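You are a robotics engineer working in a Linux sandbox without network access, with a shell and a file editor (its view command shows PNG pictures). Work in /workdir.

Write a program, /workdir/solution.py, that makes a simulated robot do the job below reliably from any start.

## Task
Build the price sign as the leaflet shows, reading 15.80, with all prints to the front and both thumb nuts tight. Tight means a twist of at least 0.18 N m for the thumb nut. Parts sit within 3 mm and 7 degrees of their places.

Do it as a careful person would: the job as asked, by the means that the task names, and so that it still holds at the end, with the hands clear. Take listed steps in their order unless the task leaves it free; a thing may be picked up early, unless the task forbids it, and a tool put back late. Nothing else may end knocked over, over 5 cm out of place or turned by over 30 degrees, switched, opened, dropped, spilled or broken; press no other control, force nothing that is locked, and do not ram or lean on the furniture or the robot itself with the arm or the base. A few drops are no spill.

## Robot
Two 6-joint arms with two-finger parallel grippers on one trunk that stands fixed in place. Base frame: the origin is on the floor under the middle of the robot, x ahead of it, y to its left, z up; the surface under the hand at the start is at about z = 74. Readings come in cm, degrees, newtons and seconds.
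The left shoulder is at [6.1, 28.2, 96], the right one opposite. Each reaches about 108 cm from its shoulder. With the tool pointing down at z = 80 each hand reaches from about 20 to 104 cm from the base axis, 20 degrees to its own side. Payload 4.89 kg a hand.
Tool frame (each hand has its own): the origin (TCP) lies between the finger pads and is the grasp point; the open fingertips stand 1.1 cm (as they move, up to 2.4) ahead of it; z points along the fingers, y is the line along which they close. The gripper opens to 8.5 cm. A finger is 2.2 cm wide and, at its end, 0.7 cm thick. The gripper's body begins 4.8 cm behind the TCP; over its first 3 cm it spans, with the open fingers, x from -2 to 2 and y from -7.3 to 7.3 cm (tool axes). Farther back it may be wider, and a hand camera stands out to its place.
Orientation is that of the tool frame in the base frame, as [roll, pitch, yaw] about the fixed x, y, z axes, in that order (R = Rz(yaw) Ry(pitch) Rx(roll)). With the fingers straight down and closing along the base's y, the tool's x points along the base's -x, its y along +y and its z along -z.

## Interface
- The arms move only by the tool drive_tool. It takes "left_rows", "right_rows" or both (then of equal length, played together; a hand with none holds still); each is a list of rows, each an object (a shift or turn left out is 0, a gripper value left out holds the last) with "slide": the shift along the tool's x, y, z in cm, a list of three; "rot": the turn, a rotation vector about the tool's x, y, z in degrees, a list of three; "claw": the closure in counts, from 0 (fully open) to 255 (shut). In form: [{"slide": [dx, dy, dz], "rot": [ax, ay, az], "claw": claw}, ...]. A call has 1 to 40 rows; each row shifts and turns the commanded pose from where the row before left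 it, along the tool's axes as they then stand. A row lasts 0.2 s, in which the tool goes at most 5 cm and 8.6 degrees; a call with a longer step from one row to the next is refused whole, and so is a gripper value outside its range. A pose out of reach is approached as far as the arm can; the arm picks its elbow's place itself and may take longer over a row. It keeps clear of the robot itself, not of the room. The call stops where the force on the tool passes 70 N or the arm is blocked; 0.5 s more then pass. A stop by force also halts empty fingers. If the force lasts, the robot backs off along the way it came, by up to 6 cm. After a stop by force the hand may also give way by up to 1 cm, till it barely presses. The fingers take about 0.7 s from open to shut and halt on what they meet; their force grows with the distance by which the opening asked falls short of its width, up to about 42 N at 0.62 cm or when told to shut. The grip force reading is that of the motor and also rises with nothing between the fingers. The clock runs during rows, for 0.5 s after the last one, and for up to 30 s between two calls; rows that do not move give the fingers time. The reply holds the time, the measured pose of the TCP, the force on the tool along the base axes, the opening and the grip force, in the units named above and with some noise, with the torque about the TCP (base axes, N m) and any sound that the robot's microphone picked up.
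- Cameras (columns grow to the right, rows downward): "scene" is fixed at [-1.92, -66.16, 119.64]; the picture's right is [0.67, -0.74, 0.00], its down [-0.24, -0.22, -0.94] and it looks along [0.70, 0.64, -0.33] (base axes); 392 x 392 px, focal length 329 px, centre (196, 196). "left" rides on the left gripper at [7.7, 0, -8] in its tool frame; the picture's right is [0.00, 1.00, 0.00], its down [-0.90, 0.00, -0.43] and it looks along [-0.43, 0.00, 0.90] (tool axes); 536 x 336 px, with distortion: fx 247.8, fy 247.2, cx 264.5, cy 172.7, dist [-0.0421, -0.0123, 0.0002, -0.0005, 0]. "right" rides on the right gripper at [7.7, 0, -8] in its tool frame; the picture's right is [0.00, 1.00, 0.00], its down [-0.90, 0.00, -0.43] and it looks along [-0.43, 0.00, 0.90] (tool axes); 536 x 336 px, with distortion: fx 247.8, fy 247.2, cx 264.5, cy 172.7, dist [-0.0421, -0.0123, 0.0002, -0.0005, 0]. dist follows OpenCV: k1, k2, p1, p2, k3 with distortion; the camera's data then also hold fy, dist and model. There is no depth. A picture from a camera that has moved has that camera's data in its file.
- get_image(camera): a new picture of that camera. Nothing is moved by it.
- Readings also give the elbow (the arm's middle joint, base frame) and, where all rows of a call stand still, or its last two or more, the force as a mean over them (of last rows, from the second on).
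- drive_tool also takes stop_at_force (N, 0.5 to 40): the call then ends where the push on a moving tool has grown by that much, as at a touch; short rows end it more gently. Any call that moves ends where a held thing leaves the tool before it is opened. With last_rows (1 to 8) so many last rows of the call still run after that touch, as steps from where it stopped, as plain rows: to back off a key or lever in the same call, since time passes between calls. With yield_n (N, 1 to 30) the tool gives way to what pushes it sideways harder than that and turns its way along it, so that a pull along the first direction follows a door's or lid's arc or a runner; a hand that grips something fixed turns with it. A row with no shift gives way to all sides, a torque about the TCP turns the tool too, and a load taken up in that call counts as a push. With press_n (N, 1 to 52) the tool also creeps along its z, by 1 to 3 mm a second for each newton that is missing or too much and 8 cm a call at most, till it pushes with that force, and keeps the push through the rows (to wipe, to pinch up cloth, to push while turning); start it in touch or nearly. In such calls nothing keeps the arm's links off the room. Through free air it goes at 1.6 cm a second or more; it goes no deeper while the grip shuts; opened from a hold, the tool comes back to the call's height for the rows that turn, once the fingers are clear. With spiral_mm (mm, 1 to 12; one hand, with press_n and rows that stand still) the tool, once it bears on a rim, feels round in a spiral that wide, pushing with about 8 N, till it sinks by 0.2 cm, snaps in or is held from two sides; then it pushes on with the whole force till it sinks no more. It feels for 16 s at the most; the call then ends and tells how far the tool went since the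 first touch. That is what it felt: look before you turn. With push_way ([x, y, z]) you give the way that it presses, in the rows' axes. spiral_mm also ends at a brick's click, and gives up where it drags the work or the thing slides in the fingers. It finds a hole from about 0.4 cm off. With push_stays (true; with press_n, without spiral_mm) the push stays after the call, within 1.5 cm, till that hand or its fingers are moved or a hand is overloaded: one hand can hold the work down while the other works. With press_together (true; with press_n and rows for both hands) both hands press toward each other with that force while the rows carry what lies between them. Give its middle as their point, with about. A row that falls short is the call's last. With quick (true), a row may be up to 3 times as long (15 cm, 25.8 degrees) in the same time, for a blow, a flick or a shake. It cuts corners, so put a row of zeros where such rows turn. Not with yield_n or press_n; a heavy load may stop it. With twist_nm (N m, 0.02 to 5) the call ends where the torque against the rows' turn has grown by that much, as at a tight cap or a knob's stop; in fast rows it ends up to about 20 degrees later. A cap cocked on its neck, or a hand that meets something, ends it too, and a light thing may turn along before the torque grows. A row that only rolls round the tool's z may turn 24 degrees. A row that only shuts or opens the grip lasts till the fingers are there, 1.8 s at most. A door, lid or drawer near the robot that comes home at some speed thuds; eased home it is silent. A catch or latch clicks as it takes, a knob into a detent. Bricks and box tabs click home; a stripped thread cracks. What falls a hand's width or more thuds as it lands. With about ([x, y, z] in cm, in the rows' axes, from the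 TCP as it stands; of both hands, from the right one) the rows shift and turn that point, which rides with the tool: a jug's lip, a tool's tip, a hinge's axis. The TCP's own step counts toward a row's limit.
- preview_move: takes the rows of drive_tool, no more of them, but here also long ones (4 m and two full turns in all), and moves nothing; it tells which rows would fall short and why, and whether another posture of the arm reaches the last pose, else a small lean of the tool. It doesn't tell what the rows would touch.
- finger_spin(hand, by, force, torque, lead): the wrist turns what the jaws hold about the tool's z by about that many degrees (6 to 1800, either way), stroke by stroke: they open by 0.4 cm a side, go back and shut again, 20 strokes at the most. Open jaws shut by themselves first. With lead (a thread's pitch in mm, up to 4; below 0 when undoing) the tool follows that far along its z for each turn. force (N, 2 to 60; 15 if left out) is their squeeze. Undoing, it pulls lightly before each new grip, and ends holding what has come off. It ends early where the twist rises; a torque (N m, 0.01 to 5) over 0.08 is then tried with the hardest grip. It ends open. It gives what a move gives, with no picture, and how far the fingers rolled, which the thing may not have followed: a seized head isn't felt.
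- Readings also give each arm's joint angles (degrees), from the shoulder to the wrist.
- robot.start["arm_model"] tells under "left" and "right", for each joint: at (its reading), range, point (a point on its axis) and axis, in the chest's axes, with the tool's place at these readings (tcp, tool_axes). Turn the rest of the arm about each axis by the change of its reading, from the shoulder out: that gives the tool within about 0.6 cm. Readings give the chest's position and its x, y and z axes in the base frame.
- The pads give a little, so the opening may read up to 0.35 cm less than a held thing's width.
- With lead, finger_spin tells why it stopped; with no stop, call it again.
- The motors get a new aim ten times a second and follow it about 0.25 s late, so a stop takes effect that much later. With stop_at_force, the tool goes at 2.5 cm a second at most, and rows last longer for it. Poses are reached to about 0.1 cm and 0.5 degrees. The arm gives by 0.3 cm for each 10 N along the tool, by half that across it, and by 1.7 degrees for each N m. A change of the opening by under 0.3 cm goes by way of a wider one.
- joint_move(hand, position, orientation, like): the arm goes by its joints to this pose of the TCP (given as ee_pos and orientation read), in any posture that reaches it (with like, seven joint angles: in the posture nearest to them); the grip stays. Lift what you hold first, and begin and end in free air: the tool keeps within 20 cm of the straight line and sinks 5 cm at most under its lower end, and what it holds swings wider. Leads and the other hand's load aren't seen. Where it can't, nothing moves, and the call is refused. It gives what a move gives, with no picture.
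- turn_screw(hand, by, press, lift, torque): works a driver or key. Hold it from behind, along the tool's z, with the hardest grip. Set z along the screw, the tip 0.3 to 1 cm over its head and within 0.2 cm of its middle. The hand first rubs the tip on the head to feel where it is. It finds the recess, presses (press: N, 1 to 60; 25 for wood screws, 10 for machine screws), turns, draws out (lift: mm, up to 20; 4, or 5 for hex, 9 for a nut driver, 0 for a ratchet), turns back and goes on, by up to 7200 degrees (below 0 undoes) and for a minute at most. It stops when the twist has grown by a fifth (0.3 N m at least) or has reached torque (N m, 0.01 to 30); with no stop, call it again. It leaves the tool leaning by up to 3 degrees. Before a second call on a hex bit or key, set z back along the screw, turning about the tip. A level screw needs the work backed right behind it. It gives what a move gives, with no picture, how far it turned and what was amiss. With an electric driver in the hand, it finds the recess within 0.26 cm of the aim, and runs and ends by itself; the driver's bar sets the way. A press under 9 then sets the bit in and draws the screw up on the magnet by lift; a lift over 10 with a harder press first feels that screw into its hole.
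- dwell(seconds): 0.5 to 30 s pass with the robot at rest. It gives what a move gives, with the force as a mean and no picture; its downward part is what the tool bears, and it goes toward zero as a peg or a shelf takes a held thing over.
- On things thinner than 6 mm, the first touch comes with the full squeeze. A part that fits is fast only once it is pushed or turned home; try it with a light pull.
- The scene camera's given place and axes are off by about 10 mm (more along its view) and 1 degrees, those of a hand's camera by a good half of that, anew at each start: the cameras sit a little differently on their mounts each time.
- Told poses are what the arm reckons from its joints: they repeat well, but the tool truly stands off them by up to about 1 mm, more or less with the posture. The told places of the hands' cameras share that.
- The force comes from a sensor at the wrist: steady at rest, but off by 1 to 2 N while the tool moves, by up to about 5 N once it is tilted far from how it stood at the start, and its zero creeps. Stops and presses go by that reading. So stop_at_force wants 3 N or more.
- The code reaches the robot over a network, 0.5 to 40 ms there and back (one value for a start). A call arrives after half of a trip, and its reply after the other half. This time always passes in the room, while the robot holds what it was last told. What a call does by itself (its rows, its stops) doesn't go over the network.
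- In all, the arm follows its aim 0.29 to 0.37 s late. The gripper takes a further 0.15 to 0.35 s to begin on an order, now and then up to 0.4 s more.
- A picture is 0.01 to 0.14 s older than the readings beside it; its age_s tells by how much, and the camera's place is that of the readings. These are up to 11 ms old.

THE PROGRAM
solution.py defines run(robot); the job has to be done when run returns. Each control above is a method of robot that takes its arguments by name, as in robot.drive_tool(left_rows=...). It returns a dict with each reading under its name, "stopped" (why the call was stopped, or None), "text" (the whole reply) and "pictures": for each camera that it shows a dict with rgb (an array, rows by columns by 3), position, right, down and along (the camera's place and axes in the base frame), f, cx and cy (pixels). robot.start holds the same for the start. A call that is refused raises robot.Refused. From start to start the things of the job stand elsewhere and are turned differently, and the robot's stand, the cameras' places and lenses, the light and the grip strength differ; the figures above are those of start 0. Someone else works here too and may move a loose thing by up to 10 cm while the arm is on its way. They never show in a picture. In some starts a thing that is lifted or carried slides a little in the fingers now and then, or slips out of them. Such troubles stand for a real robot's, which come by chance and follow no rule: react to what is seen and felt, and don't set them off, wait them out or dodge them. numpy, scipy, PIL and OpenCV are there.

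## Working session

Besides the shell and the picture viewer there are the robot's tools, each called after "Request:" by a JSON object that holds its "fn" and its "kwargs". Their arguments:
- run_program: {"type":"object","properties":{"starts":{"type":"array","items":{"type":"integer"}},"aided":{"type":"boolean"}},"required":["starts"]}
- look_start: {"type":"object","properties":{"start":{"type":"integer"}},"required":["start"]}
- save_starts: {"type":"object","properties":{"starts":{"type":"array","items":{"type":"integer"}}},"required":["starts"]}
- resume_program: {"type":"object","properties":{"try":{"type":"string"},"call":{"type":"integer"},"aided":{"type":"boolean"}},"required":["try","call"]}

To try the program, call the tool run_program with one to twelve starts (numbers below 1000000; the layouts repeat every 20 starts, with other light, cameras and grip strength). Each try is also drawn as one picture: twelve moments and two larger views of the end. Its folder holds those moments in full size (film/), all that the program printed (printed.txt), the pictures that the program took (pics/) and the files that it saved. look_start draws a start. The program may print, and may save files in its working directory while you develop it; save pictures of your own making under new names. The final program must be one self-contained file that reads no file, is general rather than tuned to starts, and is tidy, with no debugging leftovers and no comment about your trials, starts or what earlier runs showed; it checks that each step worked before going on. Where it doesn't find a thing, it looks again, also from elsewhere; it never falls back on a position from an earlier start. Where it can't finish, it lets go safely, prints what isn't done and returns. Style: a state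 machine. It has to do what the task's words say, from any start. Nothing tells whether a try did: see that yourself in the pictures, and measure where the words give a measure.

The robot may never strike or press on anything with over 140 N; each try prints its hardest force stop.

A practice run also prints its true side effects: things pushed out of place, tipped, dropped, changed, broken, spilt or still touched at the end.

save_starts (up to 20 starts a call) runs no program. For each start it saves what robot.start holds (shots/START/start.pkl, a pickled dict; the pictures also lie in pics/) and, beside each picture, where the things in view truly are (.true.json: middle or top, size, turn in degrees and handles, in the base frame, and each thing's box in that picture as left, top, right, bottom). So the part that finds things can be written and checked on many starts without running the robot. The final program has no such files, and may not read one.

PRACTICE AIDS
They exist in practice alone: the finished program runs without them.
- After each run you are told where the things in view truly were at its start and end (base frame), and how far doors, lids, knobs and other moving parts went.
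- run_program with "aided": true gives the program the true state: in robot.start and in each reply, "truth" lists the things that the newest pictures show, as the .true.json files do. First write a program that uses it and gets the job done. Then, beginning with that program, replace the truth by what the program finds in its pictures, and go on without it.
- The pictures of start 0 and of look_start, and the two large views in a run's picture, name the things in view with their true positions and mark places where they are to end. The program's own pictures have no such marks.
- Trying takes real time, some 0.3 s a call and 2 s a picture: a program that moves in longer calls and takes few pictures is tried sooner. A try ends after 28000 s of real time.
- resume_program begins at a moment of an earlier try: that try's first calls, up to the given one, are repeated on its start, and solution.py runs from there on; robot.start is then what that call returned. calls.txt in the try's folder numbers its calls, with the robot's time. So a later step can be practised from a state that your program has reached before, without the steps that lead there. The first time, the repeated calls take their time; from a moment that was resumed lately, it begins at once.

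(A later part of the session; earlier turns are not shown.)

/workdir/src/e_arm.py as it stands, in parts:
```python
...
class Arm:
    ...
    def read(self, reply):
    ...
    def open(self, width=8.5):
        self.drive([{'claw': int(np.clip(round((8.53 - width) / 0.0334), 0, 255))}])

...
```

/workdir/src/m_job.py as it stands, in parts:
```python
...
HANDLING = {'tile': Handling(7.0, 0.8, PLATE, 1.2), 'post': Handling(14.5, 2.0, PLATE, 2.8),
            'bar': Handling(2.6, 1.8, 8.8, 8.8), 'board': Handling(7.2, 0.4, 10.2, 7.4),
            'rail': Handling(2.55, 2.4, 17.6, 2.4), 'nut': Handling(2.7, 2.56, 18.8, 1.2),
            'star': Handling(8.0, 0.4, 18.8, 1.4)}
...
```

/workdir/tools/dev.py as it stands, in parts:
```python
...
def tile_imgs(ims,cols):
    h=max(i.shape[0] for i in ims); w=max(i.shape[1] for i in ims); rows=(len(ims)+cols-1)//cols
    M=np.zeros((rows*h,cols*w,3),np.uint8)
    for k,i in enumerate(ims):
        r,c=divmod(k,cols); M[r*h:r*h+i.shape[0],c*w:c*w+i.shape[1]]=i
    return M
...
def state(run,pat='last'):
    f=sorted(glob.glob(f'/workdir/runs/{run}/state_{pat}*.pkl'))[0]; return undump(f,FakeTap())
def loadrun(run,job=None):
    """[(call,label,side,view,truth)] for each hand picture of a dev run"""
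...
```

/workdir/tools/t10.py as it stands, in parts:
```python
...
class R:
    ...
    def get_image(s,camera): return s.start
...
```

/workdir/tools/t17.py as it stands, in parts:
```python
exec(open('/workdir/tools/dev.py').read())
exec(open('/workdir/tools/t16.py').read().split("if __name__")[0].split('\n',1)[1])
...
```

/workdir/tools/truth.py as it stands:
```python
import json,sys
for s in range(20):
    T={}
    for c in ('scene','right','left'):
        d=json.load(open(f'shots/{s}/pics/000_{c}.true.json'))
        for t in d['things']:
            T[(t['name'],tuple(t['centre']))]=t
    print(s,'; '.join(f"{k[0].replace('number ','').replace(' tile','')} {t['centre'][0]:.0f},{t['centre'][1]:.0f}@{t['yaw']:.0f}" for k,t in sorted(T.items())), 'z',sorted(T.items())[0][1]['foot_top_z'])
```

```bash
cd /workdir; ls runs/020_start37 | head -20; ls runs/020_start37/film; cat runs/020_start37/notes.txt | cut -c1-220 | head -150
```

```text
calls.txt
film
film.png
log.pkl
notes.txt
pics
printed.txt
solution.py
state_align_100.pkl
state_align_124.pkl
state_align_149.pkl
state_align_170.pkl
state_align_193.pkl
state_align_214.pkl
state_align_236.pkl
state_align_260.pkl
state_align_284.pkl
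state_align_308.pkl
state_align_335.pkl
state_align_53.pkl
00_0s.png
01_22s.png
02_53s.png
03_86s.png
04_112s.png
05_147s.png
06_183s.png
07_228s.png
08_287s.png
09_388s.png
10_492s.png
11_709s.png
[2] 0s survey 
    edge 59.4 [] base 0.58 leafl 0.31 tile  0.99 tile  0.82 star  0.60 board 0.29 post  0.48 rail 0.89 bar 0.87 nut 1.08 nut 1.00
[16] 22s calibrate 
    base [ 47.51   4.48  74.02   0.19  -0.   177.  ] 0.94 0.86 0.84 0.85 0.94 0.85 0.84 0.85
[33] 58s read 
    read tile rack 0.92 ['6', '0', '1', '.'] [[(np.float32(0.232), ('6', True)), (np.float32(0.305), ('5', True))], [(np.float32(0.145), ('0', True)), (np.float32(0.228), ('8', True))], [(np.float32(0.059), ('1', True)),
    read tile rack 0.89 ['8', 'unit', '3', '5'] [[(np.float32(0.211), ('8', True)), (np.float32(0.248), ('0', True))], [(np.float32(0.092), ('unit', True)), (np.float32(0.171), ('unit', False))], [(np.float32(0.108), ('3
    read star rack 0.91 ['star'] [np.float32(0.06760326)]
    read board rack 0.76 ['board'] [np.float32(0.51530933)]
[42] 74s choose 
[43] 78s find 1
    found left 0.57 err 0.00 -0.11 0.00 yaw 0.4 tilt 0
[45] 81s pick 1
    above 0.57 0.71 err -0.02 -0.18 -0.04 yaw 0.5 tilt 0
    gripped 0.93 41.0 [ 0.2  1.  -0.2]
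    lifted 0.93 40.7 [ 0.5  0.2 -1.2] None
[53] 92s align 1
    base 0.85 err 0.00 0.04 0.00 yaw -0.0 tilt 0
[59] 100s insert 1
    stopped stopped in row 26 (l [0.5 1.7 0.6] [-0.05  0.08  0.03] [ 0.01 -0.04  0.07  0.2  -0.    0.18]
[61] 106s release 1
[64] 108s choose 1
[64] 108s find 5
    found left 0.61 err 0.02 -0.07 0.00 yaw -0.0 tilt 0
[66] 110s pick 5
    above 0.6 0.54 err 0.00 -0.10 -0.01 yaw -0.0 tilt 0
    gripped 0.89 41.2 [-0.3  0.5 -1.3]
    lifted 0.89 40.8 [ 0.1  0.9 -1.4] None
[76] 123s align 5
    base 0.86 err 0.03 0.05 0.00 yaw 0.1 tilt 0
[83] 131s insert 5
    stopped stopped in row 26 (l [0.2 0.7 0. ] [-0.11 -0.04  0.01] [ 0.   -0.03 -0.    0.1   0.    0.17]
[85] 137s release 5
[88] 140s choose 5
[88] 140s find .
    found left 0.64 err -0.02 -0.06 0.00 yaw 0.5 tilt 0
[90] 142s pick .
    above 0.63 0.72 err -0.06 -0.11 0.04 yaw 0.5 tilt 0
    gripped 0.81 40.9 [ 0.2  0.7 -0.9]
    lifted 0.81 41.2 [ 0.6  0.6 -0.9] None
[100] 155s align .
    base 0.89 err 0.03 -0.01 0.00 yaw 0.0 tilt 0
[108] 164s insert .
    stopped stopped in row 26 (l [0.1 0.7 0. ] [-0.13 -0.03  0.02] [-0.03 -0.02 -0.02 -0.2   0.1   0.24]
[110] 170s release .
[113] 173s choose .
[113] 173s find 8
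    found left 0.76 err -0.01 -0.05 0.00 yaw -0.1 tilt 0
[115] 176s pick 8
    above 0.76 0.77 err -0.00 -0.07 0.02 yaw -0.1 tilt 0
    gripped 0.89 40.7 [-0.5  1.3 -0.5]
    lifted 0.89 40.3 [-0.2  0.7 -1. ] None
[124] 188s align 8
    base 0.83 err 0.00 -0.04 0.00 yaw -0.1 tilt 0
[133] 198s insert 8
    stopped stopped in row 26 (l [ 1.1  1.  -0.6] [-0.04  0.08  0.03] [-0.01 -0.02 -0.02 -0.3  -0.   -0.07]
[135] 204s release 8
[138] 206s choose 8
[138] 206s find 0
    found left 0.53 err -0.02 -0.02 0.00 yaw 0.4 tilt 0
[140] 209s pick 0
    above 0.53 0.64 err -0.01 -0.05 -0.01 yaw 0.4 tilt 0
    gripped 0.89 40.6 [-0.1  0.5 -0.6]
    lifted 0.89 40.8 [-0.3  0.5 -2. ] None
[149] 221s align 0
    base 0.83 err -0.02 -0.05 0.00 yaw -0.1 tilt 0
[155] 228s insert 0
    stopped stopped in row 26 (l [-0.1  0.5 -0.3] [-0.06 -0.01  0.02] [-0.04 -0.01  0.03  0.1   0.   -0.05]
[157] 234s release 0
[160] 237s choose 0
[160] 237s find unit
    found left 0.97 err -0.01 -0.02 0.00 yaw -0.0 tilt 0
[162] 240s pick unit
    above 0.97 0.94 err -0.01 -0.05 0.02 yaw 0.0 tilt 0
    gripped 0.81 41.2 [-0.1 -0.2 -1.3]
    lifted 0.81 40.6 [-0.3  0.4 -1. ] None
[170] 251s align unit
    base 0.39 err 0.03 -0.15 0.00 yaw 0.2 tilt 0
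[177] 259s insert unit
    stopped stopped in row 26 (l [-0.6  0.3  0. ] [-0.03 -0.06  0.01] [-0.04 -0.03 -0.02 -0.1   0.2  -0.11]
[179] 265s release unit
[182] 268s choose unit
[183] 272s find post
    found right 0.86 err -0.04 -0.02 0.00 yaw 0.5 tilt 0
[185] 275s pick post
    above 0.86 0.8 err -0.04 -0.06 0.00 yaw 0.6 tilt 0
    groove 0 [ 66.  89.  97. 104.]
    gripped 2.0 41.6 [-0.4 -0.6  0.3]
    lifted 2.0 40.6 [-0.4 -0.4 -1.6] None
[193] 289s align post
    base 0.94 err -0.00 0.04 0.00 yaw 0.1 tilt 0
[198] 295s insert post
    stopped None [-0.9 -0.9  6.3] [0.01 0.06 0.01] [-0.05 -0.11 -0.03 -0.2   0.   -0.2 ]
[201] 305s release post
[204] 309s choose post
[204] 309s find post
    found right 0.87 err 0.05 -0.02 0.00 yaw 0.5 tilt 0
[206] 313s pick post
    above 0.88 0.55 err 0.06 -0.01 0.01 yaw 0.6 tilt 0
    groove 0 [ 51. 111. 108. 106.]
    gripped 2.0 41.2 [-0.4 -0.7 -0.3]
    lifted 2.0 40.6 [-0.3 -0.2 -1.7] None
[214] 327s align post
    base 0.91 err -0.02 -0.09 0.00 yaw 0.1 tilt 0
[220] 334s insert post
    stopped None [-0.5 -1.1  6.4] [-0.02  0.12  0.01] [ 0.    0.03 -0.02  0.1   0.2  -0.04]
[223] 344s release post
[226] 348s choose post
[226] 348s find bar
    found right 0.92 err -0.02 0.04 0.00 yaw 0.1 tilt 0
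[228] 351s pick bar
    above 0.92 0.83 err -0.01 0.01 0.01 yaw 0.2 tilt 0
    gripped 1.81 40.8 [-0.1  0.   0.2]
    lifted 1.81 40.7 [ 0.1 -0.4 -1.6] None
[236] 363s align bar
    base 0.86 err -0.04 0.03 0.00 yaw -0.1 tilt 0
[242] 371s insert bar
    stopped stopped in row 22 (r [-0.3 -0.5  0.1] [0.06 0.01 0.02] [-0.03  0.01 -0.01  0.2  -0.1  -0.25]
[246] 394s release bar
[249] 396s choose bar
[249] 396s find board
    found right 0.69 err 0.02 -0.02 0.00 yaw 0.1 tilt 0
[251] 400s pick board
    above 0.69 0.9 err 0.02 -0.05 0.00 yaw 0.1 tilt 0
    gripped 0.41 36.6 [-0.3 -0.2 -0.5]
    lifted 0.41 36.9 [-0.8 -0.6 -0.7] None
[260] 412s align board
    base 0.77 err -0.03 0.02 0.00 yaw 0.1 tilt 0
[266] 421s insert board
    stopped stopped in row 8 (ri [ 0.  -0.8  0.7] [0.1  0.01 0.02] [-0.07  0.01 -0.   -0.    0.1   0.19]
[270] 440s release board
[273] 443s choose board
[273] 443s find rail
    found right 0.75 err -0.00 0.02 0.00 yaw -0.0 tilt 0
[275] 447s pick rail
    above 0.75 0.83 err -0.01 0.01 0.01 yaw 0.0 tilt 0
    gripped 2.41 41.2 [-0.2 -0.5  1.2]
    lifted 2.41 40.7 [ 0.1 -0.6 -1.8] None
[284] 460s align rail
    base 0.86 err 0.00 0.04 0.00 yaw 0.0 tilt 0
[292] 469s insert rail
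    stopped stopped in row 38 (r [-0.5 -1.   0.6] [ 0.1  -0.16 -0.02] [-0.08  0.02  0.   -0.1   0.2  -0.17]
[294] 477s release rail
[297] 480s choose rail
[297] 480s find nut
    found right 0.87 err 0.00 0.03 0.00 yaw 0.0 tilt 0
[299] 483s pick nut
    above 0.86 0.77 err -0.02 0.09 -0.02 yaw 0.0 tilt 0
    gripped 2.44 41.0 [-0.1 -0.9 -0.1]
    lifted 2.44 40.6 [-0.4 -0.9 -1.1] None
```

```bash
cd /workdir; python tools/truth.py | cut -c1-520
```

```text
0 decimal point 58,20@-75; grooved post 64,-42@77; grooved post 65,-35@-103; middle bar 54,-4@111; name board 84,-31@-87; eight 74,39@-91; five 74,19@-91; one 56,26@-75; six 52,39@-75; zero 54,33@-75; offer star 86,24@-97; sign base 71,-2@-88; thumb nut 55,-21@-142; thumb nut 77,-21@-175; top rail 80,6@-88; unit 74,32@-91 z [74.8, 81.8]
1 decimal point 44,15@-106; grooved post 55,-35@-79; grooved post 56,-42@101; middle bar 50,-4@104; name board 70,-34@-99; eight 70,44@-106; five 64,25@-106; one 46,21@-106; six 49,34@-106; zero 48,27@-106; offer star 80,32@-60; sign base 64,-4@-92; thumb nut 51,-22@-37; thumb nut 61,-27@-116; top rail 77,6@111; unit 68,38@-106 z [74.8, 81.8]
2 decimal point 57,26@-90; grooved post 56,-38@82; grooved post 57,-32@-98; middle bar 47,-15@-101; name board 81,-29@-100; eight 65,42@-90; five 65,22@-90; one 57,33@-90; six 57,46@-90; zero 57,39@-90; offer star 83,18@-95; sign base 59,-0@-97; thumb nut 62,-22@124; thumb nut 79,-12@10; top rail 71,0@-94; unit 65,36@-90 z [74.8, 81.8]
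3 decimal point 45,22@-91; grooved post 50,-41@78; grooved post 52,-34@-102; middle bar 42,-16@43; name board 76,-34@-101; eight 62,44@-85; five 63,24@-85; one 45,29@-91; three 63,31@-85; zero 45,35@-91; offer star 87,25@-105; sign base 60,0@-91; thumb nut 59,-25@-100; thumb nut 65,-23@-45; top rail 76,2@70; unit 62,38@-85 z [74.8, 81.8]
4 decimal point 68,26@-71; grooved post 67,-40@63; grooved post 71,-34@-117; middle bar 62,12@167; name board 90,-30@-83; eight 75,43@-75; five 80,24@-75; one 65,32@-71; six 61,44@-71; zero 63,38@-71; offer star 88,27@-76; sign base 46,-10@110; thumb nut 70,-8@-25; thumb nut 71,-14@-53; top rail 79,2@-167; unit 77,36@-75 z [74.8, 81.8]
5 decimal point 55,24@-59; grooved post 64,-44@66; grooved post 67,-38@-114; middle bar 45,0@-165; name board 82,-34@-97; eight 69,42@-98; five 67,22@-98; one 52,30@-59; three 68,28@-98; zero 49,36@-59; offer star 80,27@-124; sign base 68,-1@-83; thumb nut 55,-17@-156; thumb nut 61,-25@-103; top rail 79,-1@82; unit 68,35@-98 z [74.8, 81.8]
6 decimal point 42,28@-115; grooved post 39,-20@-84; grooved post 40,-26@96; middle bar 44,4@138; name board 73,-31@-105; eight 65,48@-106; five 60,30@-106; one 45,34@-115; six 50,46@-115; zero 48,40@-115; offer star 77,36@-57; sign base 63,4@-82; thumb nut 56,-22@48; thumb nut 56,-17@-71; top rail 76,12@-83; unit 63,42@-106 z [74.8, 81.8]
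7 decimal point 42,24@-91; grooved post 45,-26@-67; grooved post 47,-33@113; middle bar 44,6@-63; name board 78,-26@-91; eight 64,51@-87; five 65,31@-87; one 42,30@-91; three 65,38@-87; zero 42,37@-91; offer star 80,40@-89; sign base 61,7@-90; thumb nut 72,-3@21; thumb nut 79,-8@30; top rail 77,16@-68; unit 65,44@-87 z [74.8, 81.8]
8 decimal point 52,22@-99; grooved post 57,-37@78; grooved post 58,-30@-102; middle bar 45,-1@27; name board 70,-34@-77; eight 68,43@-89; five 68,24@-89; one 53,28@-99; six 56,41@-99; zero 54,35@-99; offer star 83,29@-55; sign base 65,0@-92; thumb nut 54,-22@-22; thumb nut 61,-21@38; top rail 78,-2@86; unit 68,37@-89 z [74.8, 81.8]
9 decimal point 50,22@-117; grooved post 70,-44@90; grooved post 70,-37@-90; middle bar 42,-1@106; name board 80,-32@-93; eight 67,37@-93; five 66,17@-93; one 52,28@-117; six 58,40@-117; zero 56,34@-117; offer star 79,21@-70; sign base 63,-4@-87; thumb nut 43,-24@-24; thumb nut 70,-27@-17; top rail 79,-2@-77; unit 67,30@-93 z [74.8, 81.8]
10 decimal point 49,23@-62; grooved post 51,-40@-51; grooved post 56,-46@129; middle bar 49,2@77; name board 75,-33@-109; eight 62,41@-92; five 62,22@-92; one 46,29@-62; three 62,28@-92; zero 43,34@-62; offer star 81,30@-102; sign base 64,-2@-90; thumb nut 51,-31@173; thumb nut 56,-23@12; top rail 77,4@-102; unit 62,35@-92 z [74.8, 81.8]
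11 decimal point 59,22@-80; grooved post 60,-36@-67; grooved post 63,-43@113; middle bar 46,-1@36; name board 75,-36@-78; eight 66,43@-84; five 68,23@-84; one 58,28@-80; six 56,41@-80; zero 57,35@-80; offer star 87,21@-78; sign base 71,-3@-88; thumb nut 60,-14@-113; thumb nut 61,-27@170; top rail 80,0@-91; unit 67,36@-84 z [74.8, 81.8]
12 decimal point 50,25@-76; grooved post 41,-40@53; grooved post 45,-34@-127; middle bar 80,0@-85; name board 61,-22@-85; eight 64,34@-95; five 62,14@-95; one 48,31@-76; six 45,44@-76; zero 46,38@-76; offer star 76,20@-103; sign base 48,1@-85; thumb nut 36,-16@-41; thumb nut 48,-25@136; top rail 74,-4@90; unit 63,27@-95 z [74.8, 81.8]
13 decimal point 50,24@-81; grooved post 66,-45@73; grooved post 68,-39@-107; middle bar 44,-0@48; name board 79,-33@-106; eight 71,43@-109; five 64,24@-109; one 49,30@-81; three 66,30@-109; zero 48,37@-81; offer star 82,26@-91; sign base 65,-4@-97; thumb nut 48,-29@-117; thumb nut 54,-14@-97; top rail 78,-1@72; unit 68,36@-109 z [74.8, 81.8]
14 decimal point 59,22@-85; grooved post 55,-44@77; grooved post 56,-37@-103; middle bar 52,-6@-121; name board 79,-32@-82; eight 67,46@-87; five 68,26@-87; one 58,29@-85; six 57,42@-85; zero 58,35@-85; offer star 78,29@-102; sign base 67,-0@-90; thumb nut 38,-18@50; thumb nut 69,-25@116; top rail 78,-2@-91; unit 67,39@-87 z [74.8, 81.8]
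15 decimal point 34,23@-112; grooved post 48,-29@-53; grooved post 52,-35@127; middle bar 36,4@-84; name board 73,-25@-71; eight 65,53@-92; five 64,33@-92; one 37,29@-112; three 64,40@-92; zero 39,36@-112; offer star 78,38@-75; sign base 57,8@-81; thumb nut 43,-1@-33; thumb nut 54,-12@-166; top rail 73,8@66; unit 65,47@-92 z [74.8, 81.8]
16 decimal point 37,22@-111; grooved post 48,-33@85; grooved post 49,-26@-95; middle bar 43,3@27; name board 67,-29@-83; eight 60,48@-87; five 61,28@-87; one 39,28@-111; six 44,40@-111; zero 41,34@-111; offer star 74,32@-104; sign base 64,4@-92; thumb nut 37,-8@57; thumb nut 47,-19@47; top rail 73,10@94; unit 60,41@-87 z [74.8, 81.8]
17 decimal point 54,19@-62; grooved post 59,-34@-80; grooved post 60,-41@100; middle bar 44,-18@96; name board 83,-30@-94; eight 69,37@-90; five 69,17@-90; one 51,25@-62; three 69,23@-90; zero 48,31@-62; offer star 79,30@-105; sign base 48,4@177; thumb nut 62,-21@-107; thumb nut 65,-27@-46; top rail 77,-2@62; unit 69,30@-90 z [74.8, 81.8]
18 decimal point 37,18@-90; grooved post 38,-37@66; grooved post 41,-30@-114; middle bar 38,-8@-89; name board 71,-19@-114; eight 64,50@-96; five 62,30@-96; one 37,25@-90; three 63,37@-96; zero 37,31@-90; offer star 73,31@-109; sign base 56,1@-97; thumb nut 45,-13@164; thumb nut 46,-19@150; top rail 71,8@-115; unit 63,43@-96 z [74.8, 81.8]
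19 decimal point 47,24@-114; grooved post 52,-44@64; grooved post 55,-38@-116; middle bar 38,-8@-17; name board 74,-34@-97; eight 64,42@-85; five 66,22@-85; one 50,30@-114; six 55,42@-114; zero 53,36@-114; offer star 73,32@-105; sign base 60,1@-87; thumb nut 35,-23@26; thumb nut 42,-20@-69; top rail 72,-1@-95; unit 64,36@-85 z [74.8, 81.8]
```

View /workdir/runs/020_start37/film.png

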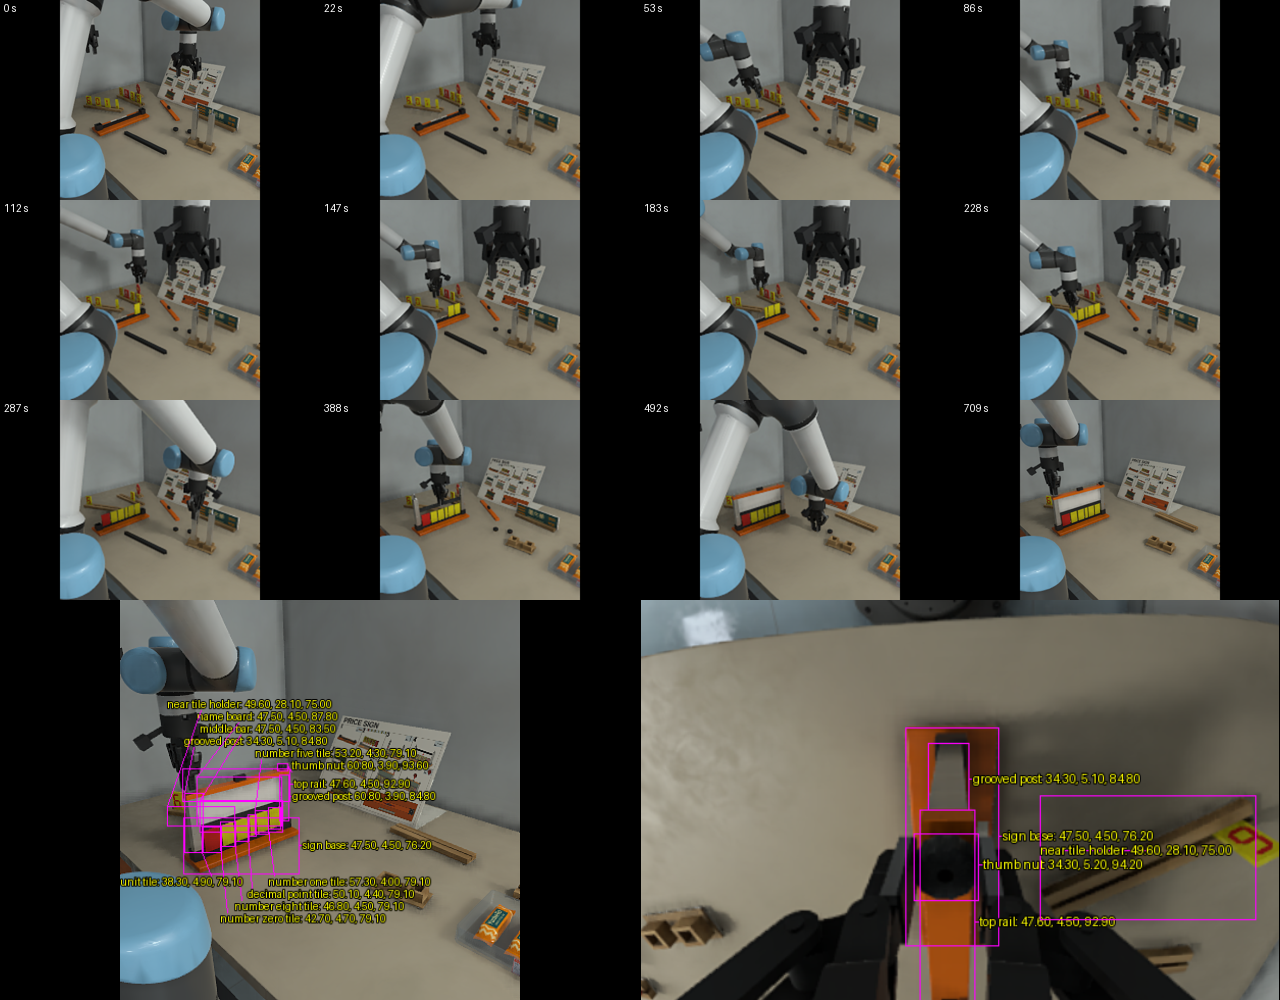

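```bash
cd /workdir; tail -42 runs/020_start37/notes.txt | cut -c1-260; cat runs/020_start37/printed.txt | cut -c1-300; for r in runs/020_start*; do echo $r; grep -h -E "EVENT|DROP|CRASH|HEARD" $r/printed.txt | cut -c1-200; done
```

```text
[270] 440s release board
[273] 443s choose board
[273] 443s find rail
    found right 0.75 err -0.00 0.02 0.00 yaw -0.0 tilt 0
[275] 447s pick rail
    above 0.75 0.83 err -0.01 0.01 0.01 yaw 0.0 tilt 0
    gripped 2.41 41.2 [-0.2 -0.5  1.2]
    lifted 2.41 40.7 [ 0.1 -0.6 -1.8] None
[284] 460s align rail
    base 0.86 err 0.00 0.04 0.00 yaw 0.0 tilt 0
[292] 469s insert rail
    stopped stopped in row 38 (r [-0.5 -1.   0.6] [ 0.1  -0.16 -0.02] [-0.08  0.02  0.   -0.1   0.2  -0.17]
[294] 477s release rail
[297] 480s choose rail
[297] 480s find nut
    found right 0.87 err 0.00 0.03 0.00 yaw 0.0 tilt 0
[299] 483s pick nut
    above 0.86 0.77 err -0.02 0.09 -0.02 yaw 0.0 tilt 0
    gripped 2.44 41.0 [-0.1 -0.9 -0.1]
    lifted 2.44 40.6 [-0.4 -0.9 -1.1] None
[308] 494s align nut
    base 0.91 err 0.05 0.05 0.00 yaw 0.2 tilt 0
[314] 500s insert nut
    stopped stopped in row 22 (r [-0.4 -0.4  0.9] [ 0.13 -0.02  0.01] [ 0.    0.07  0.61  0.1   0.   -0.01]
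[316] 504s tighten nut
    spin ['chest axes: [[1.0, 0.0, 0.0], [0.0, 1.0, 0.0], [0.0, 0.0, 1.0]]', 'fingers rolled: 1020.0', 'strokes: 7'] [ 60.78   3.85  95.83 179.9    0.1   57.2 ]
    spin ['chest axes: [[1.0, 0.0, 0.0], [0.0, 1.0, 0.0], [0.0, 0.0, 1.0]]', 'fingers rolled: 900.0', 'strokes: 6'] [ 60.79   3.89  95.64 179.4    0.6   57.5 ]
    spin ['fingers rolled: 281.0', 'strokes: 4', 'stopped: the twist at the wrist rose to the torque asked for'] [  60.75    3.93   95.54 -179.2    -0.1  -176.  ]
    check stopped in row 4 (right hand): the torque grew by the amount asked; the commanded pose is now the measured one 1.2
[321] 677s release nut
[324] 680s choose nut
[324] 680s find nut
    found right 0.86 err -0.04 0.02 0.00 yaw 0.0 tilt 0
[326] 683s pick nut
    above 0.85 0.84 err -0.01 0.06 -0.00 yaw 0.0 tilt 0
    gripped 2.59 40.7 [-0.1 -0.6 -0.2]
    lifted 2.59 40.7 [ 0.1 -0.4 -0.9] None
[335] 694s align nut
    base 0.78 err 0.11 -0.09 0.00 yaw -0.0 tilt 0
[345] 704s insert nut
    stopped stopped in row 21 (r [0.4 0.4 0.6] [0.11 0.1  0.02] [-0.03  0.08  0.57  0.2   0.    0.2 ]
[347] 709s tighten nut
calls 347 pictures 123 real 520 own 25 clock 708.8
runs/020_start10
EVENT 48 pick 1 above: unit  err -1.22 0.08 0.00 yaw -0.3 tilt 0 [74.8, 81.8] open 3.2
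EVENT 56 align 1 carried: tile rack  err -1.22 0.08 0.00 yaw -0.3 tilt 0 [74.0, 76.0] open 0.88
CRASH choose 1 ValueError: min() iterable argument is empty
runs/020_start11
EVENT 63 calibrate  survey: star  err 0.15 1.09 0.00 yaw -2.1 tilt 0 [74.8, 83.6] open 8.53
EVENT 63 calibrate  survey: nut  err 0.86 0.15 0.00 yaw 0.0 tilt 0 [74.0, 75.6] open 8.53
EVENT 63 calibrate  survey: nut  err 0.80 -0.01 0.00 yaw 0.0 tilt 0 [74.0, 75.6] open 8.53
EVENT 87 align 1 carried: star rack  err 0.03 1.05 0.00 yaw -1.8 tilt 0 [74.0, 76.0] open 0.88
EVENT 216 pick post above: post rack  err -0.12 0.34 0.00 yaw 4.7 tilt 0 [74.0, 77.0] open 4.45
EVENT 216 pick post above: post  err -0.07 0.11 0.00 yaw 4.7 tilt 0 [74.8, 93.2] open 4.45
EVENT 216 pick post above: post  err 0.14 -0.66 0.00 yaw 4.7 tilt 0 [74.8, 93.2] open 4.45
EVENT 223 align post lifted: post rack  err -0.06 0.29 0.01 yaw 4.6 tilt 0 [74.0, 77.0] open 2.01
CRASH pick rail <run_path>.Trouble: no way
runs/020_start12
CRASH pick bar <run_path>.Trouble: no way
runs/020_start13
EVENT 33 calibrate  survey: board  err 0.16 0.74 0.00 yaw 3.0 tilt 0 [74.8, 82.0] open 8.51
EVENT 33 calibrate  survey: nut  err 0.39 -0.69 0.00 yaw 0.0 tilt 0 [74.0, 75.6] open 8.51
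CRASH insert 0 <run_path>.Trouble: jam
runs/020_start21
EVENT 187 align unit carried: unit held err -0.03 0.06 -0.47 yaw -0.1 tilt 0 [78.3, 85.4] open 0.81
runs/020_start25
EVENT 33 calibrate  survey: star  err 0.13 -0.48 0.00 yaw 8.8 tilt 0 [74.8, 83.6] open 8.5
EVENT 33 calibrate  survey: nut  err -0.77 0.26 0.00 yaw 0.0 tilt 0 [74.0, 75.6] open 8.5
EVENT 33 calibrate  survey: nut  err -0.61 0.57 0.00 yaw 0.0 tilt 0 [74.0, 75.6] open 8.5
EVENT 354 align nut lifted: nut held err -0.71 -0.01 -0.01 yaw 0.0 tilt 1 [77.0, 78.6] open 2.42
runs/020_start26
EVENT 33 calibrate  survey: post  err -0.09 -0.90 0.00 yaw 1.5 tilt 0 [74.8, 93.2] open 8.51
EVENT 33 calibrate  survey: post  err 0.06 0.75 0.00 yaw 1.5 tilt 0 [74.8, 93.2] open 8.51
EVENT 33 calibrate  survey: nut  err -0.74 0.68 0.00 yaw 0.0 tilt 0 [74.0, 75.6] open 8.51
EVENT 33 calibrate  survey: nut  err -0.96 0.28 0.00 yaw 0.0 tilt 0 [74.0, 75.6] open 8.51
EVENT 48 pick 1 above: unit  err -0.06 -1.71 0.00 yaw -0.5 tilt 0 [74.8, 81.8] open 3.17
CRASH choose 1 ValueError: min() iterable argument is empty
runs/020_start37
runs/020_start8
CRASH survey  <run_path>.Trouble: not found: board rack
runs/020_start9
CRASH survey  <run_path>.Trouble: not found: star rack
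```

```bash
cd /workdir; cat > tools/t20.py <<'EOF'
exec(open('/workdir/tools/dev.py').read())
run=sys.argv[1]
job=state(run); V=loadrun(run,job)
ims=[]
want=sys.argv[2].split(',')
for name in want:
    W=[v for v in V if v.label in(f'pick {name}',f'align {name}')]
    W=[v for v in W if v.opening<HANDLING.get(name,HANDLING['tile']).width+0.4]
    W=W[-4:]
    for v in (W[0],W[-1]):
        im=cv2.imread(v.file)[20:336,168:368]
        im=cv2.resize((255*(im/255)**0.7).astype(np.uint8),None,fx=1.3,fy=1.3,interpolation=cv2.INTER_CUBIC)
        cv2.putText(im,f'{v.label} {v.call}',(3,14),0,.5,(0,255,0)); ims.append(im)
cv2.imwrite('/workdir/v/inhand.png',tile_imgs(ims,6))
EOF
python tools/t20.py 020_start25 1,.,unit,post,bar,board,rail,nut
```

```text
(no output)
```

View /workdir/v/inhand.png

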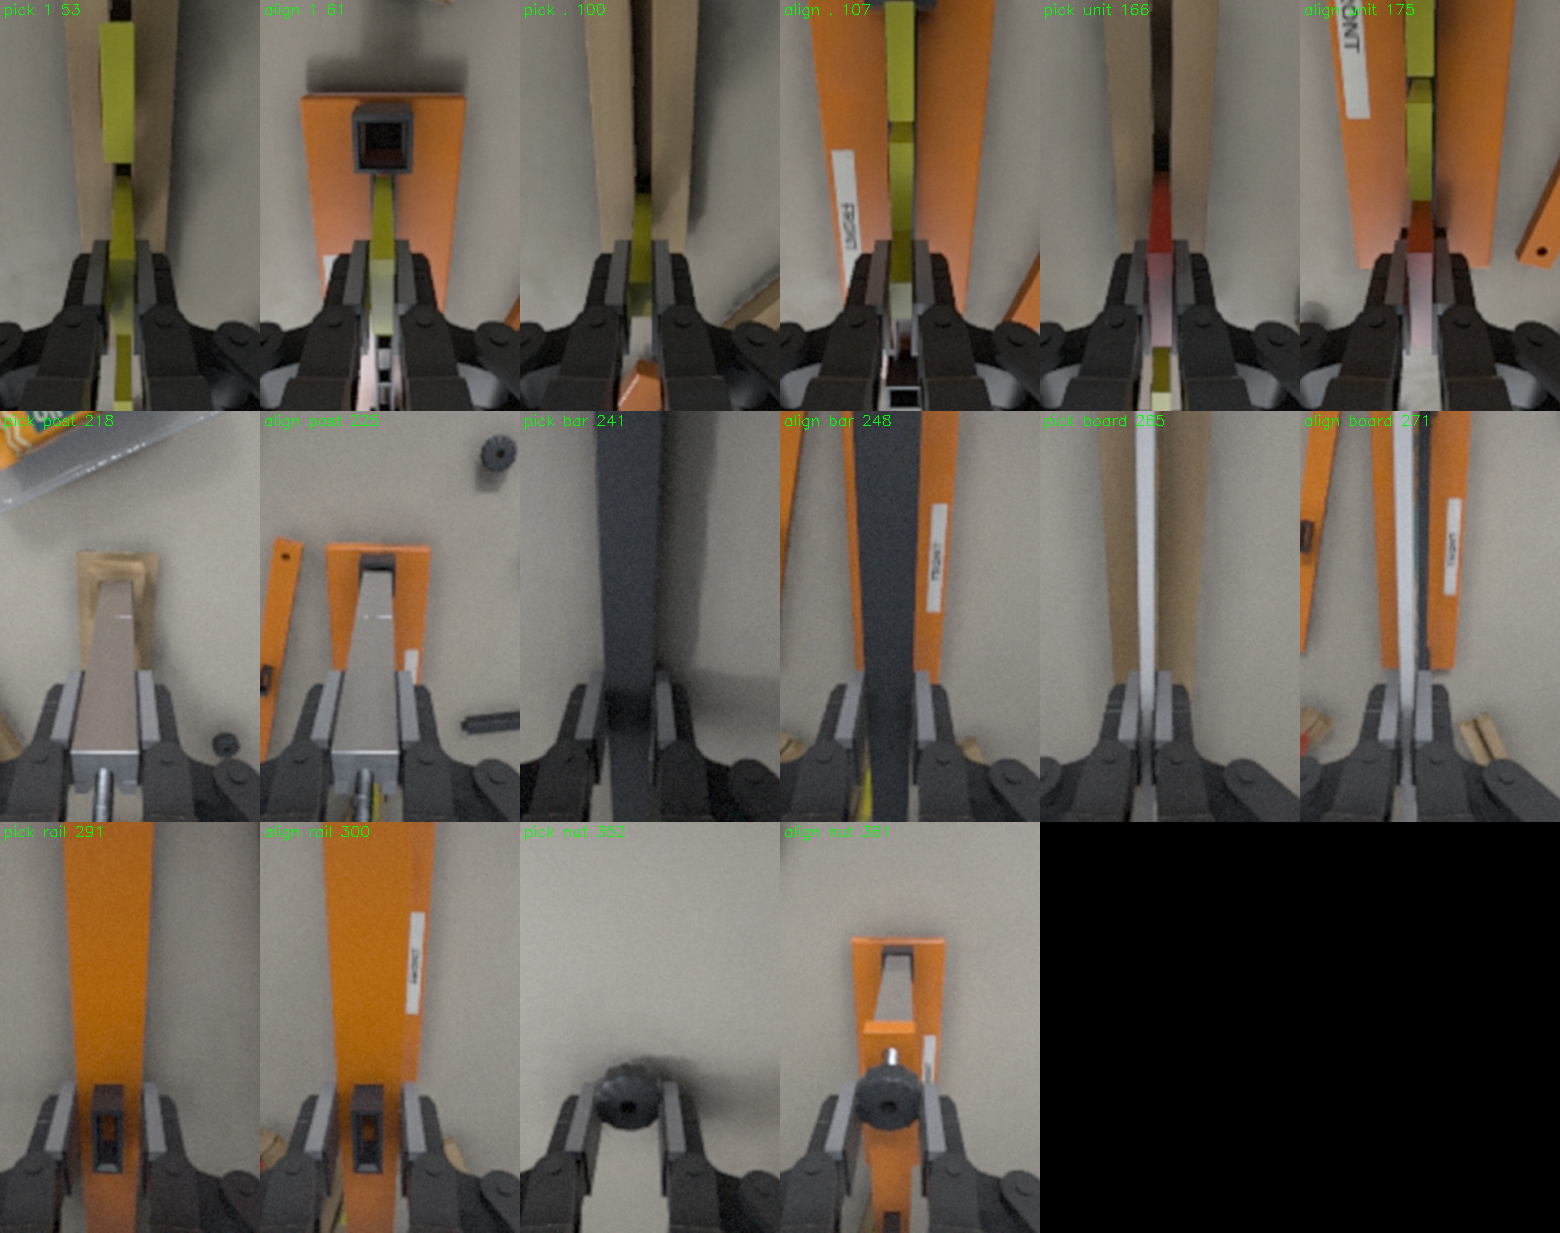

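```bash
cd /workdir; tail -12 runs/020_start13/notes.txt | cut -c1-200; grep -n -A3 "insert 0" runs/020_start13/notes.txt | cut -c1-200; tail -5 runs/020_start13/calls.txt | cut -c1-200; grep -B1 -A5 "pick 0" runs/020_start13/notes.txt | cut -c1-200
```

```text
[147] 216s insert 0
    stopped stopped in row 17 (l [0.3 0.2 0.8] [0.07 0.01 0.01] [-0.04 -0.02  0.89 -0.1   0.1  -0.03]
Traceback (most recent call last):
  File "solution.py", line 1573, in run
    job.advance()
    ~~~~~~~~~~~^^
  File "solution.py", line 1157, in advance
    self.state = getattr(self, self.state)()
                 ~~~~~~~~~~~~~~~~~~~~~~~~~^^
  File "solution.py", line 1400, in insert
    raise Trouble('jam')
<run_path>.Trouble: jam
69:[147] 216s insert 0
70-    stopped stopped in row 17 (l [0.3 0.2 0.8] [0.07 0.01 0.01] [-0.04 -0.02  0.89 -0.1   0.1  -0.03]
71-Traceback (most recent call last):
72-  File "solution.py", line 1573, in run
145 214.9 s drive_tool
146 215.7 s drive_tool
147 215.8 s get_image
148 219.8 s drive_tool
149 219.8 s get_image
    found left 0.59 err -0.02 -0.04 0.00 yaw -0.5 tilt 0
[131] 197s pick 0
    above 0.59 0.92 err 0.00 -0.11 -0.04 yaw -0.4 tilt 0
    gripped 0.93 23.1 [-2.4  0.2  0.8]
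    lifted 0.89 22.8 [ 0.4 -0.4 -0.8] None
[141] 209s align 0
    base 0.66 err 0.05 -0.01 0.00 yaw -0.4 tilt 0
```

```bash
cd /workdir; cp solution.py /tmp/old_solution.py; cat > solution.py <<'EOF'
def run(robot):
    def show(r):
        print(r['clock'], r['left_ee_pos'], r['left_ft_force'], r['left_torque'], r['left_opening'], r['stopped'], [x for x in r['text'].split('\n') if not x.startswith(('left','right','chest','clock'))])
    def truth():
        r = robot.get_image(camera='left')
        for t in r['truth']:
            if t['name'] in ('number zero tile', 'sign base', 'number eight tile'): print(t['name'], t['centre'], t['yaw'], t['tilt'], t['foot_top_z'])
    show(robot.drive_tool(left_rows=[{}, {}, {}])); truth()
    show(robot.drive_tool(left_rows=[{}]*5, press_n=8, spiral_mm=4)); truth()
    show(robot.drive_tool(left_rows=[{}, {}, {}])); truth()
EOF
```

```text
(no output)
```

Request:
{"fn": "resume_program", "kwargs": {"try": "020_start13", "call": 149, "aided": true}}

```text
start 13: the program ran to its end; ended at 230 s after 6 calls; force stops 0; side effects: ps nought is still touched; picture: runs/021_start13/film.png
truly, at the start (base frame, cm): sign base middle [64.7, -3.9, 76.2], turned -97.0 degrees; number one tile middle [49.2, 30.3, 78.3], turned -81.0 degrees; number five tile middle [64.2, 23.9, 78.3], turned -109.0 degrees; decimal point tile middle [50.2, 23.7, 78.3], turned -81.0 degrees; number eight tile middle [70.6, 42.6, 78.3], turned -109.0 degrees; number zero tile middle [48.1, 36.8, 78.3], turned -81.0 degrees; unit tile middle [68.5, 36.4, 78.3], turned -109.0 degrees; grooved post middle [67.6, -38.7, 84.0], turned -107.0 degrees; grooved post middle [65.5, -45.4, 84.0], turned 73.0 degrees; middle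 bar middle [43.7, -0.5, 74.7], turned 48.0 degrees; name board middle [78.7, -33.4, 78.4], turned -106.0 degrees; top rail middle [78.3, -1.1, 75.3], turned 72.0 degrees; offer star middle [82.5, 26.1, 79.2], turned -91.0 degrees; thumb nut middle [48.5, -28.6, 74.8], turned -117.0 degrees; thumb nut middle [54.5, -13.7, 74.8], turned -97.0 degrees; number three tile middle [66.4, 30.1, 78.3], turned -109.0 degrees
truly, at the end (base frame, cm): sign base middle [64.7, -3.9, 76.2], turned -97.0 degrees; number one tile middle [65.9, 5.9, 79.1], turned -97.0 degrees; number five tile middle [65.4, 1.8, 79.1], turned -97.0 degrees; decimal point tile middle [65.0, -1.3, 79.1], turned -97.0 degrees; number eight tile middle [64.6, -4.5, 79.1], turned -97.0 degrees; number zero tile middle [63.9, -8.4, 79.1], turned -97.0 degrees; unit tile middle [68.5, 36.3, 78.3], turned -109.0 degrees; grooved post middle [67.6, -38.7, 84.0], turned -107.0 degrees; grooved post middle [65.5, -45.4, 84.0], turned 73.0 degrees; middle bar middle [43.7, -0.5, 74.7], turned 48.0 degrees; name board middle [78.7, -33.4, 78.4], turned -106.0 degrees; top rail middle [78.3, -1.1, 75.3], turned 72.0 degrees; offer star middle [82.5, 26.1, 79.2], turned -91.0 degrees; thumb nut middle [48.5, -28.6, 74.8], turned -117.0 degrees; thumb nut middle [54.5, -13.7, 74.8], turned -97.0 degrees; name board holder middle [78.7, -33.4, 75.0], turned -106.0 degrees
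221.0 [64.17, -8.55, 83.53] [-0.1, -0.2, 0.5] [0.09, -0.01, 0.0] 0.89 None []
sign base [64.7, -3.9, 76.2] -97.0 0 [74.0, 78.4]
number eight tile [64.6, -4.5, 79.1] -97.0 0 [75.6, 82.6]
number zero tile [64.2, -8.6, 80.0] -97.0 0 [76.5, 83.5]
228.4 [63.8, -8.28, 82.61] [2.6, -0.5, 0.2] [0.07, -0.12, -0.02] 0.93 stopped in row 5 (left hand): it sank and bears again, or is held from two sides; the commanded pose is now the measured one ['the left tool went since the first touch: [-0.33, 0.22, -0.01]', 'stopped in row 5 (left hand): it sank and bears again, or is held from two sides; the commanded pose is now the measured one']
sign base [64.7, -3.9, 76.2] -97.0 0 [74.0, 78.4]
number eight tile [64.6, -4.5, 79.1] -97.0 0 [75.6, 82.6]
number zero tile [63.9, -8.4, 79.1] -97.0 3 [75.6, 82.7]
229.6 [63.8, -8.29, 82.61] [3.0, -0.3, 0.3] [0.02, -0.11, -0.03] 0.93 None []
sign base [64.7, -3.9, 76.2] -97.0 0 [74.0, 78.4]
number eight tile [64.6, -4.5, 79.1] -97.0 0 [75.6, 82.6]
number zero tile [63.9, -8.4, 79.1] -97.0 3 [75.6, 82.7]
```

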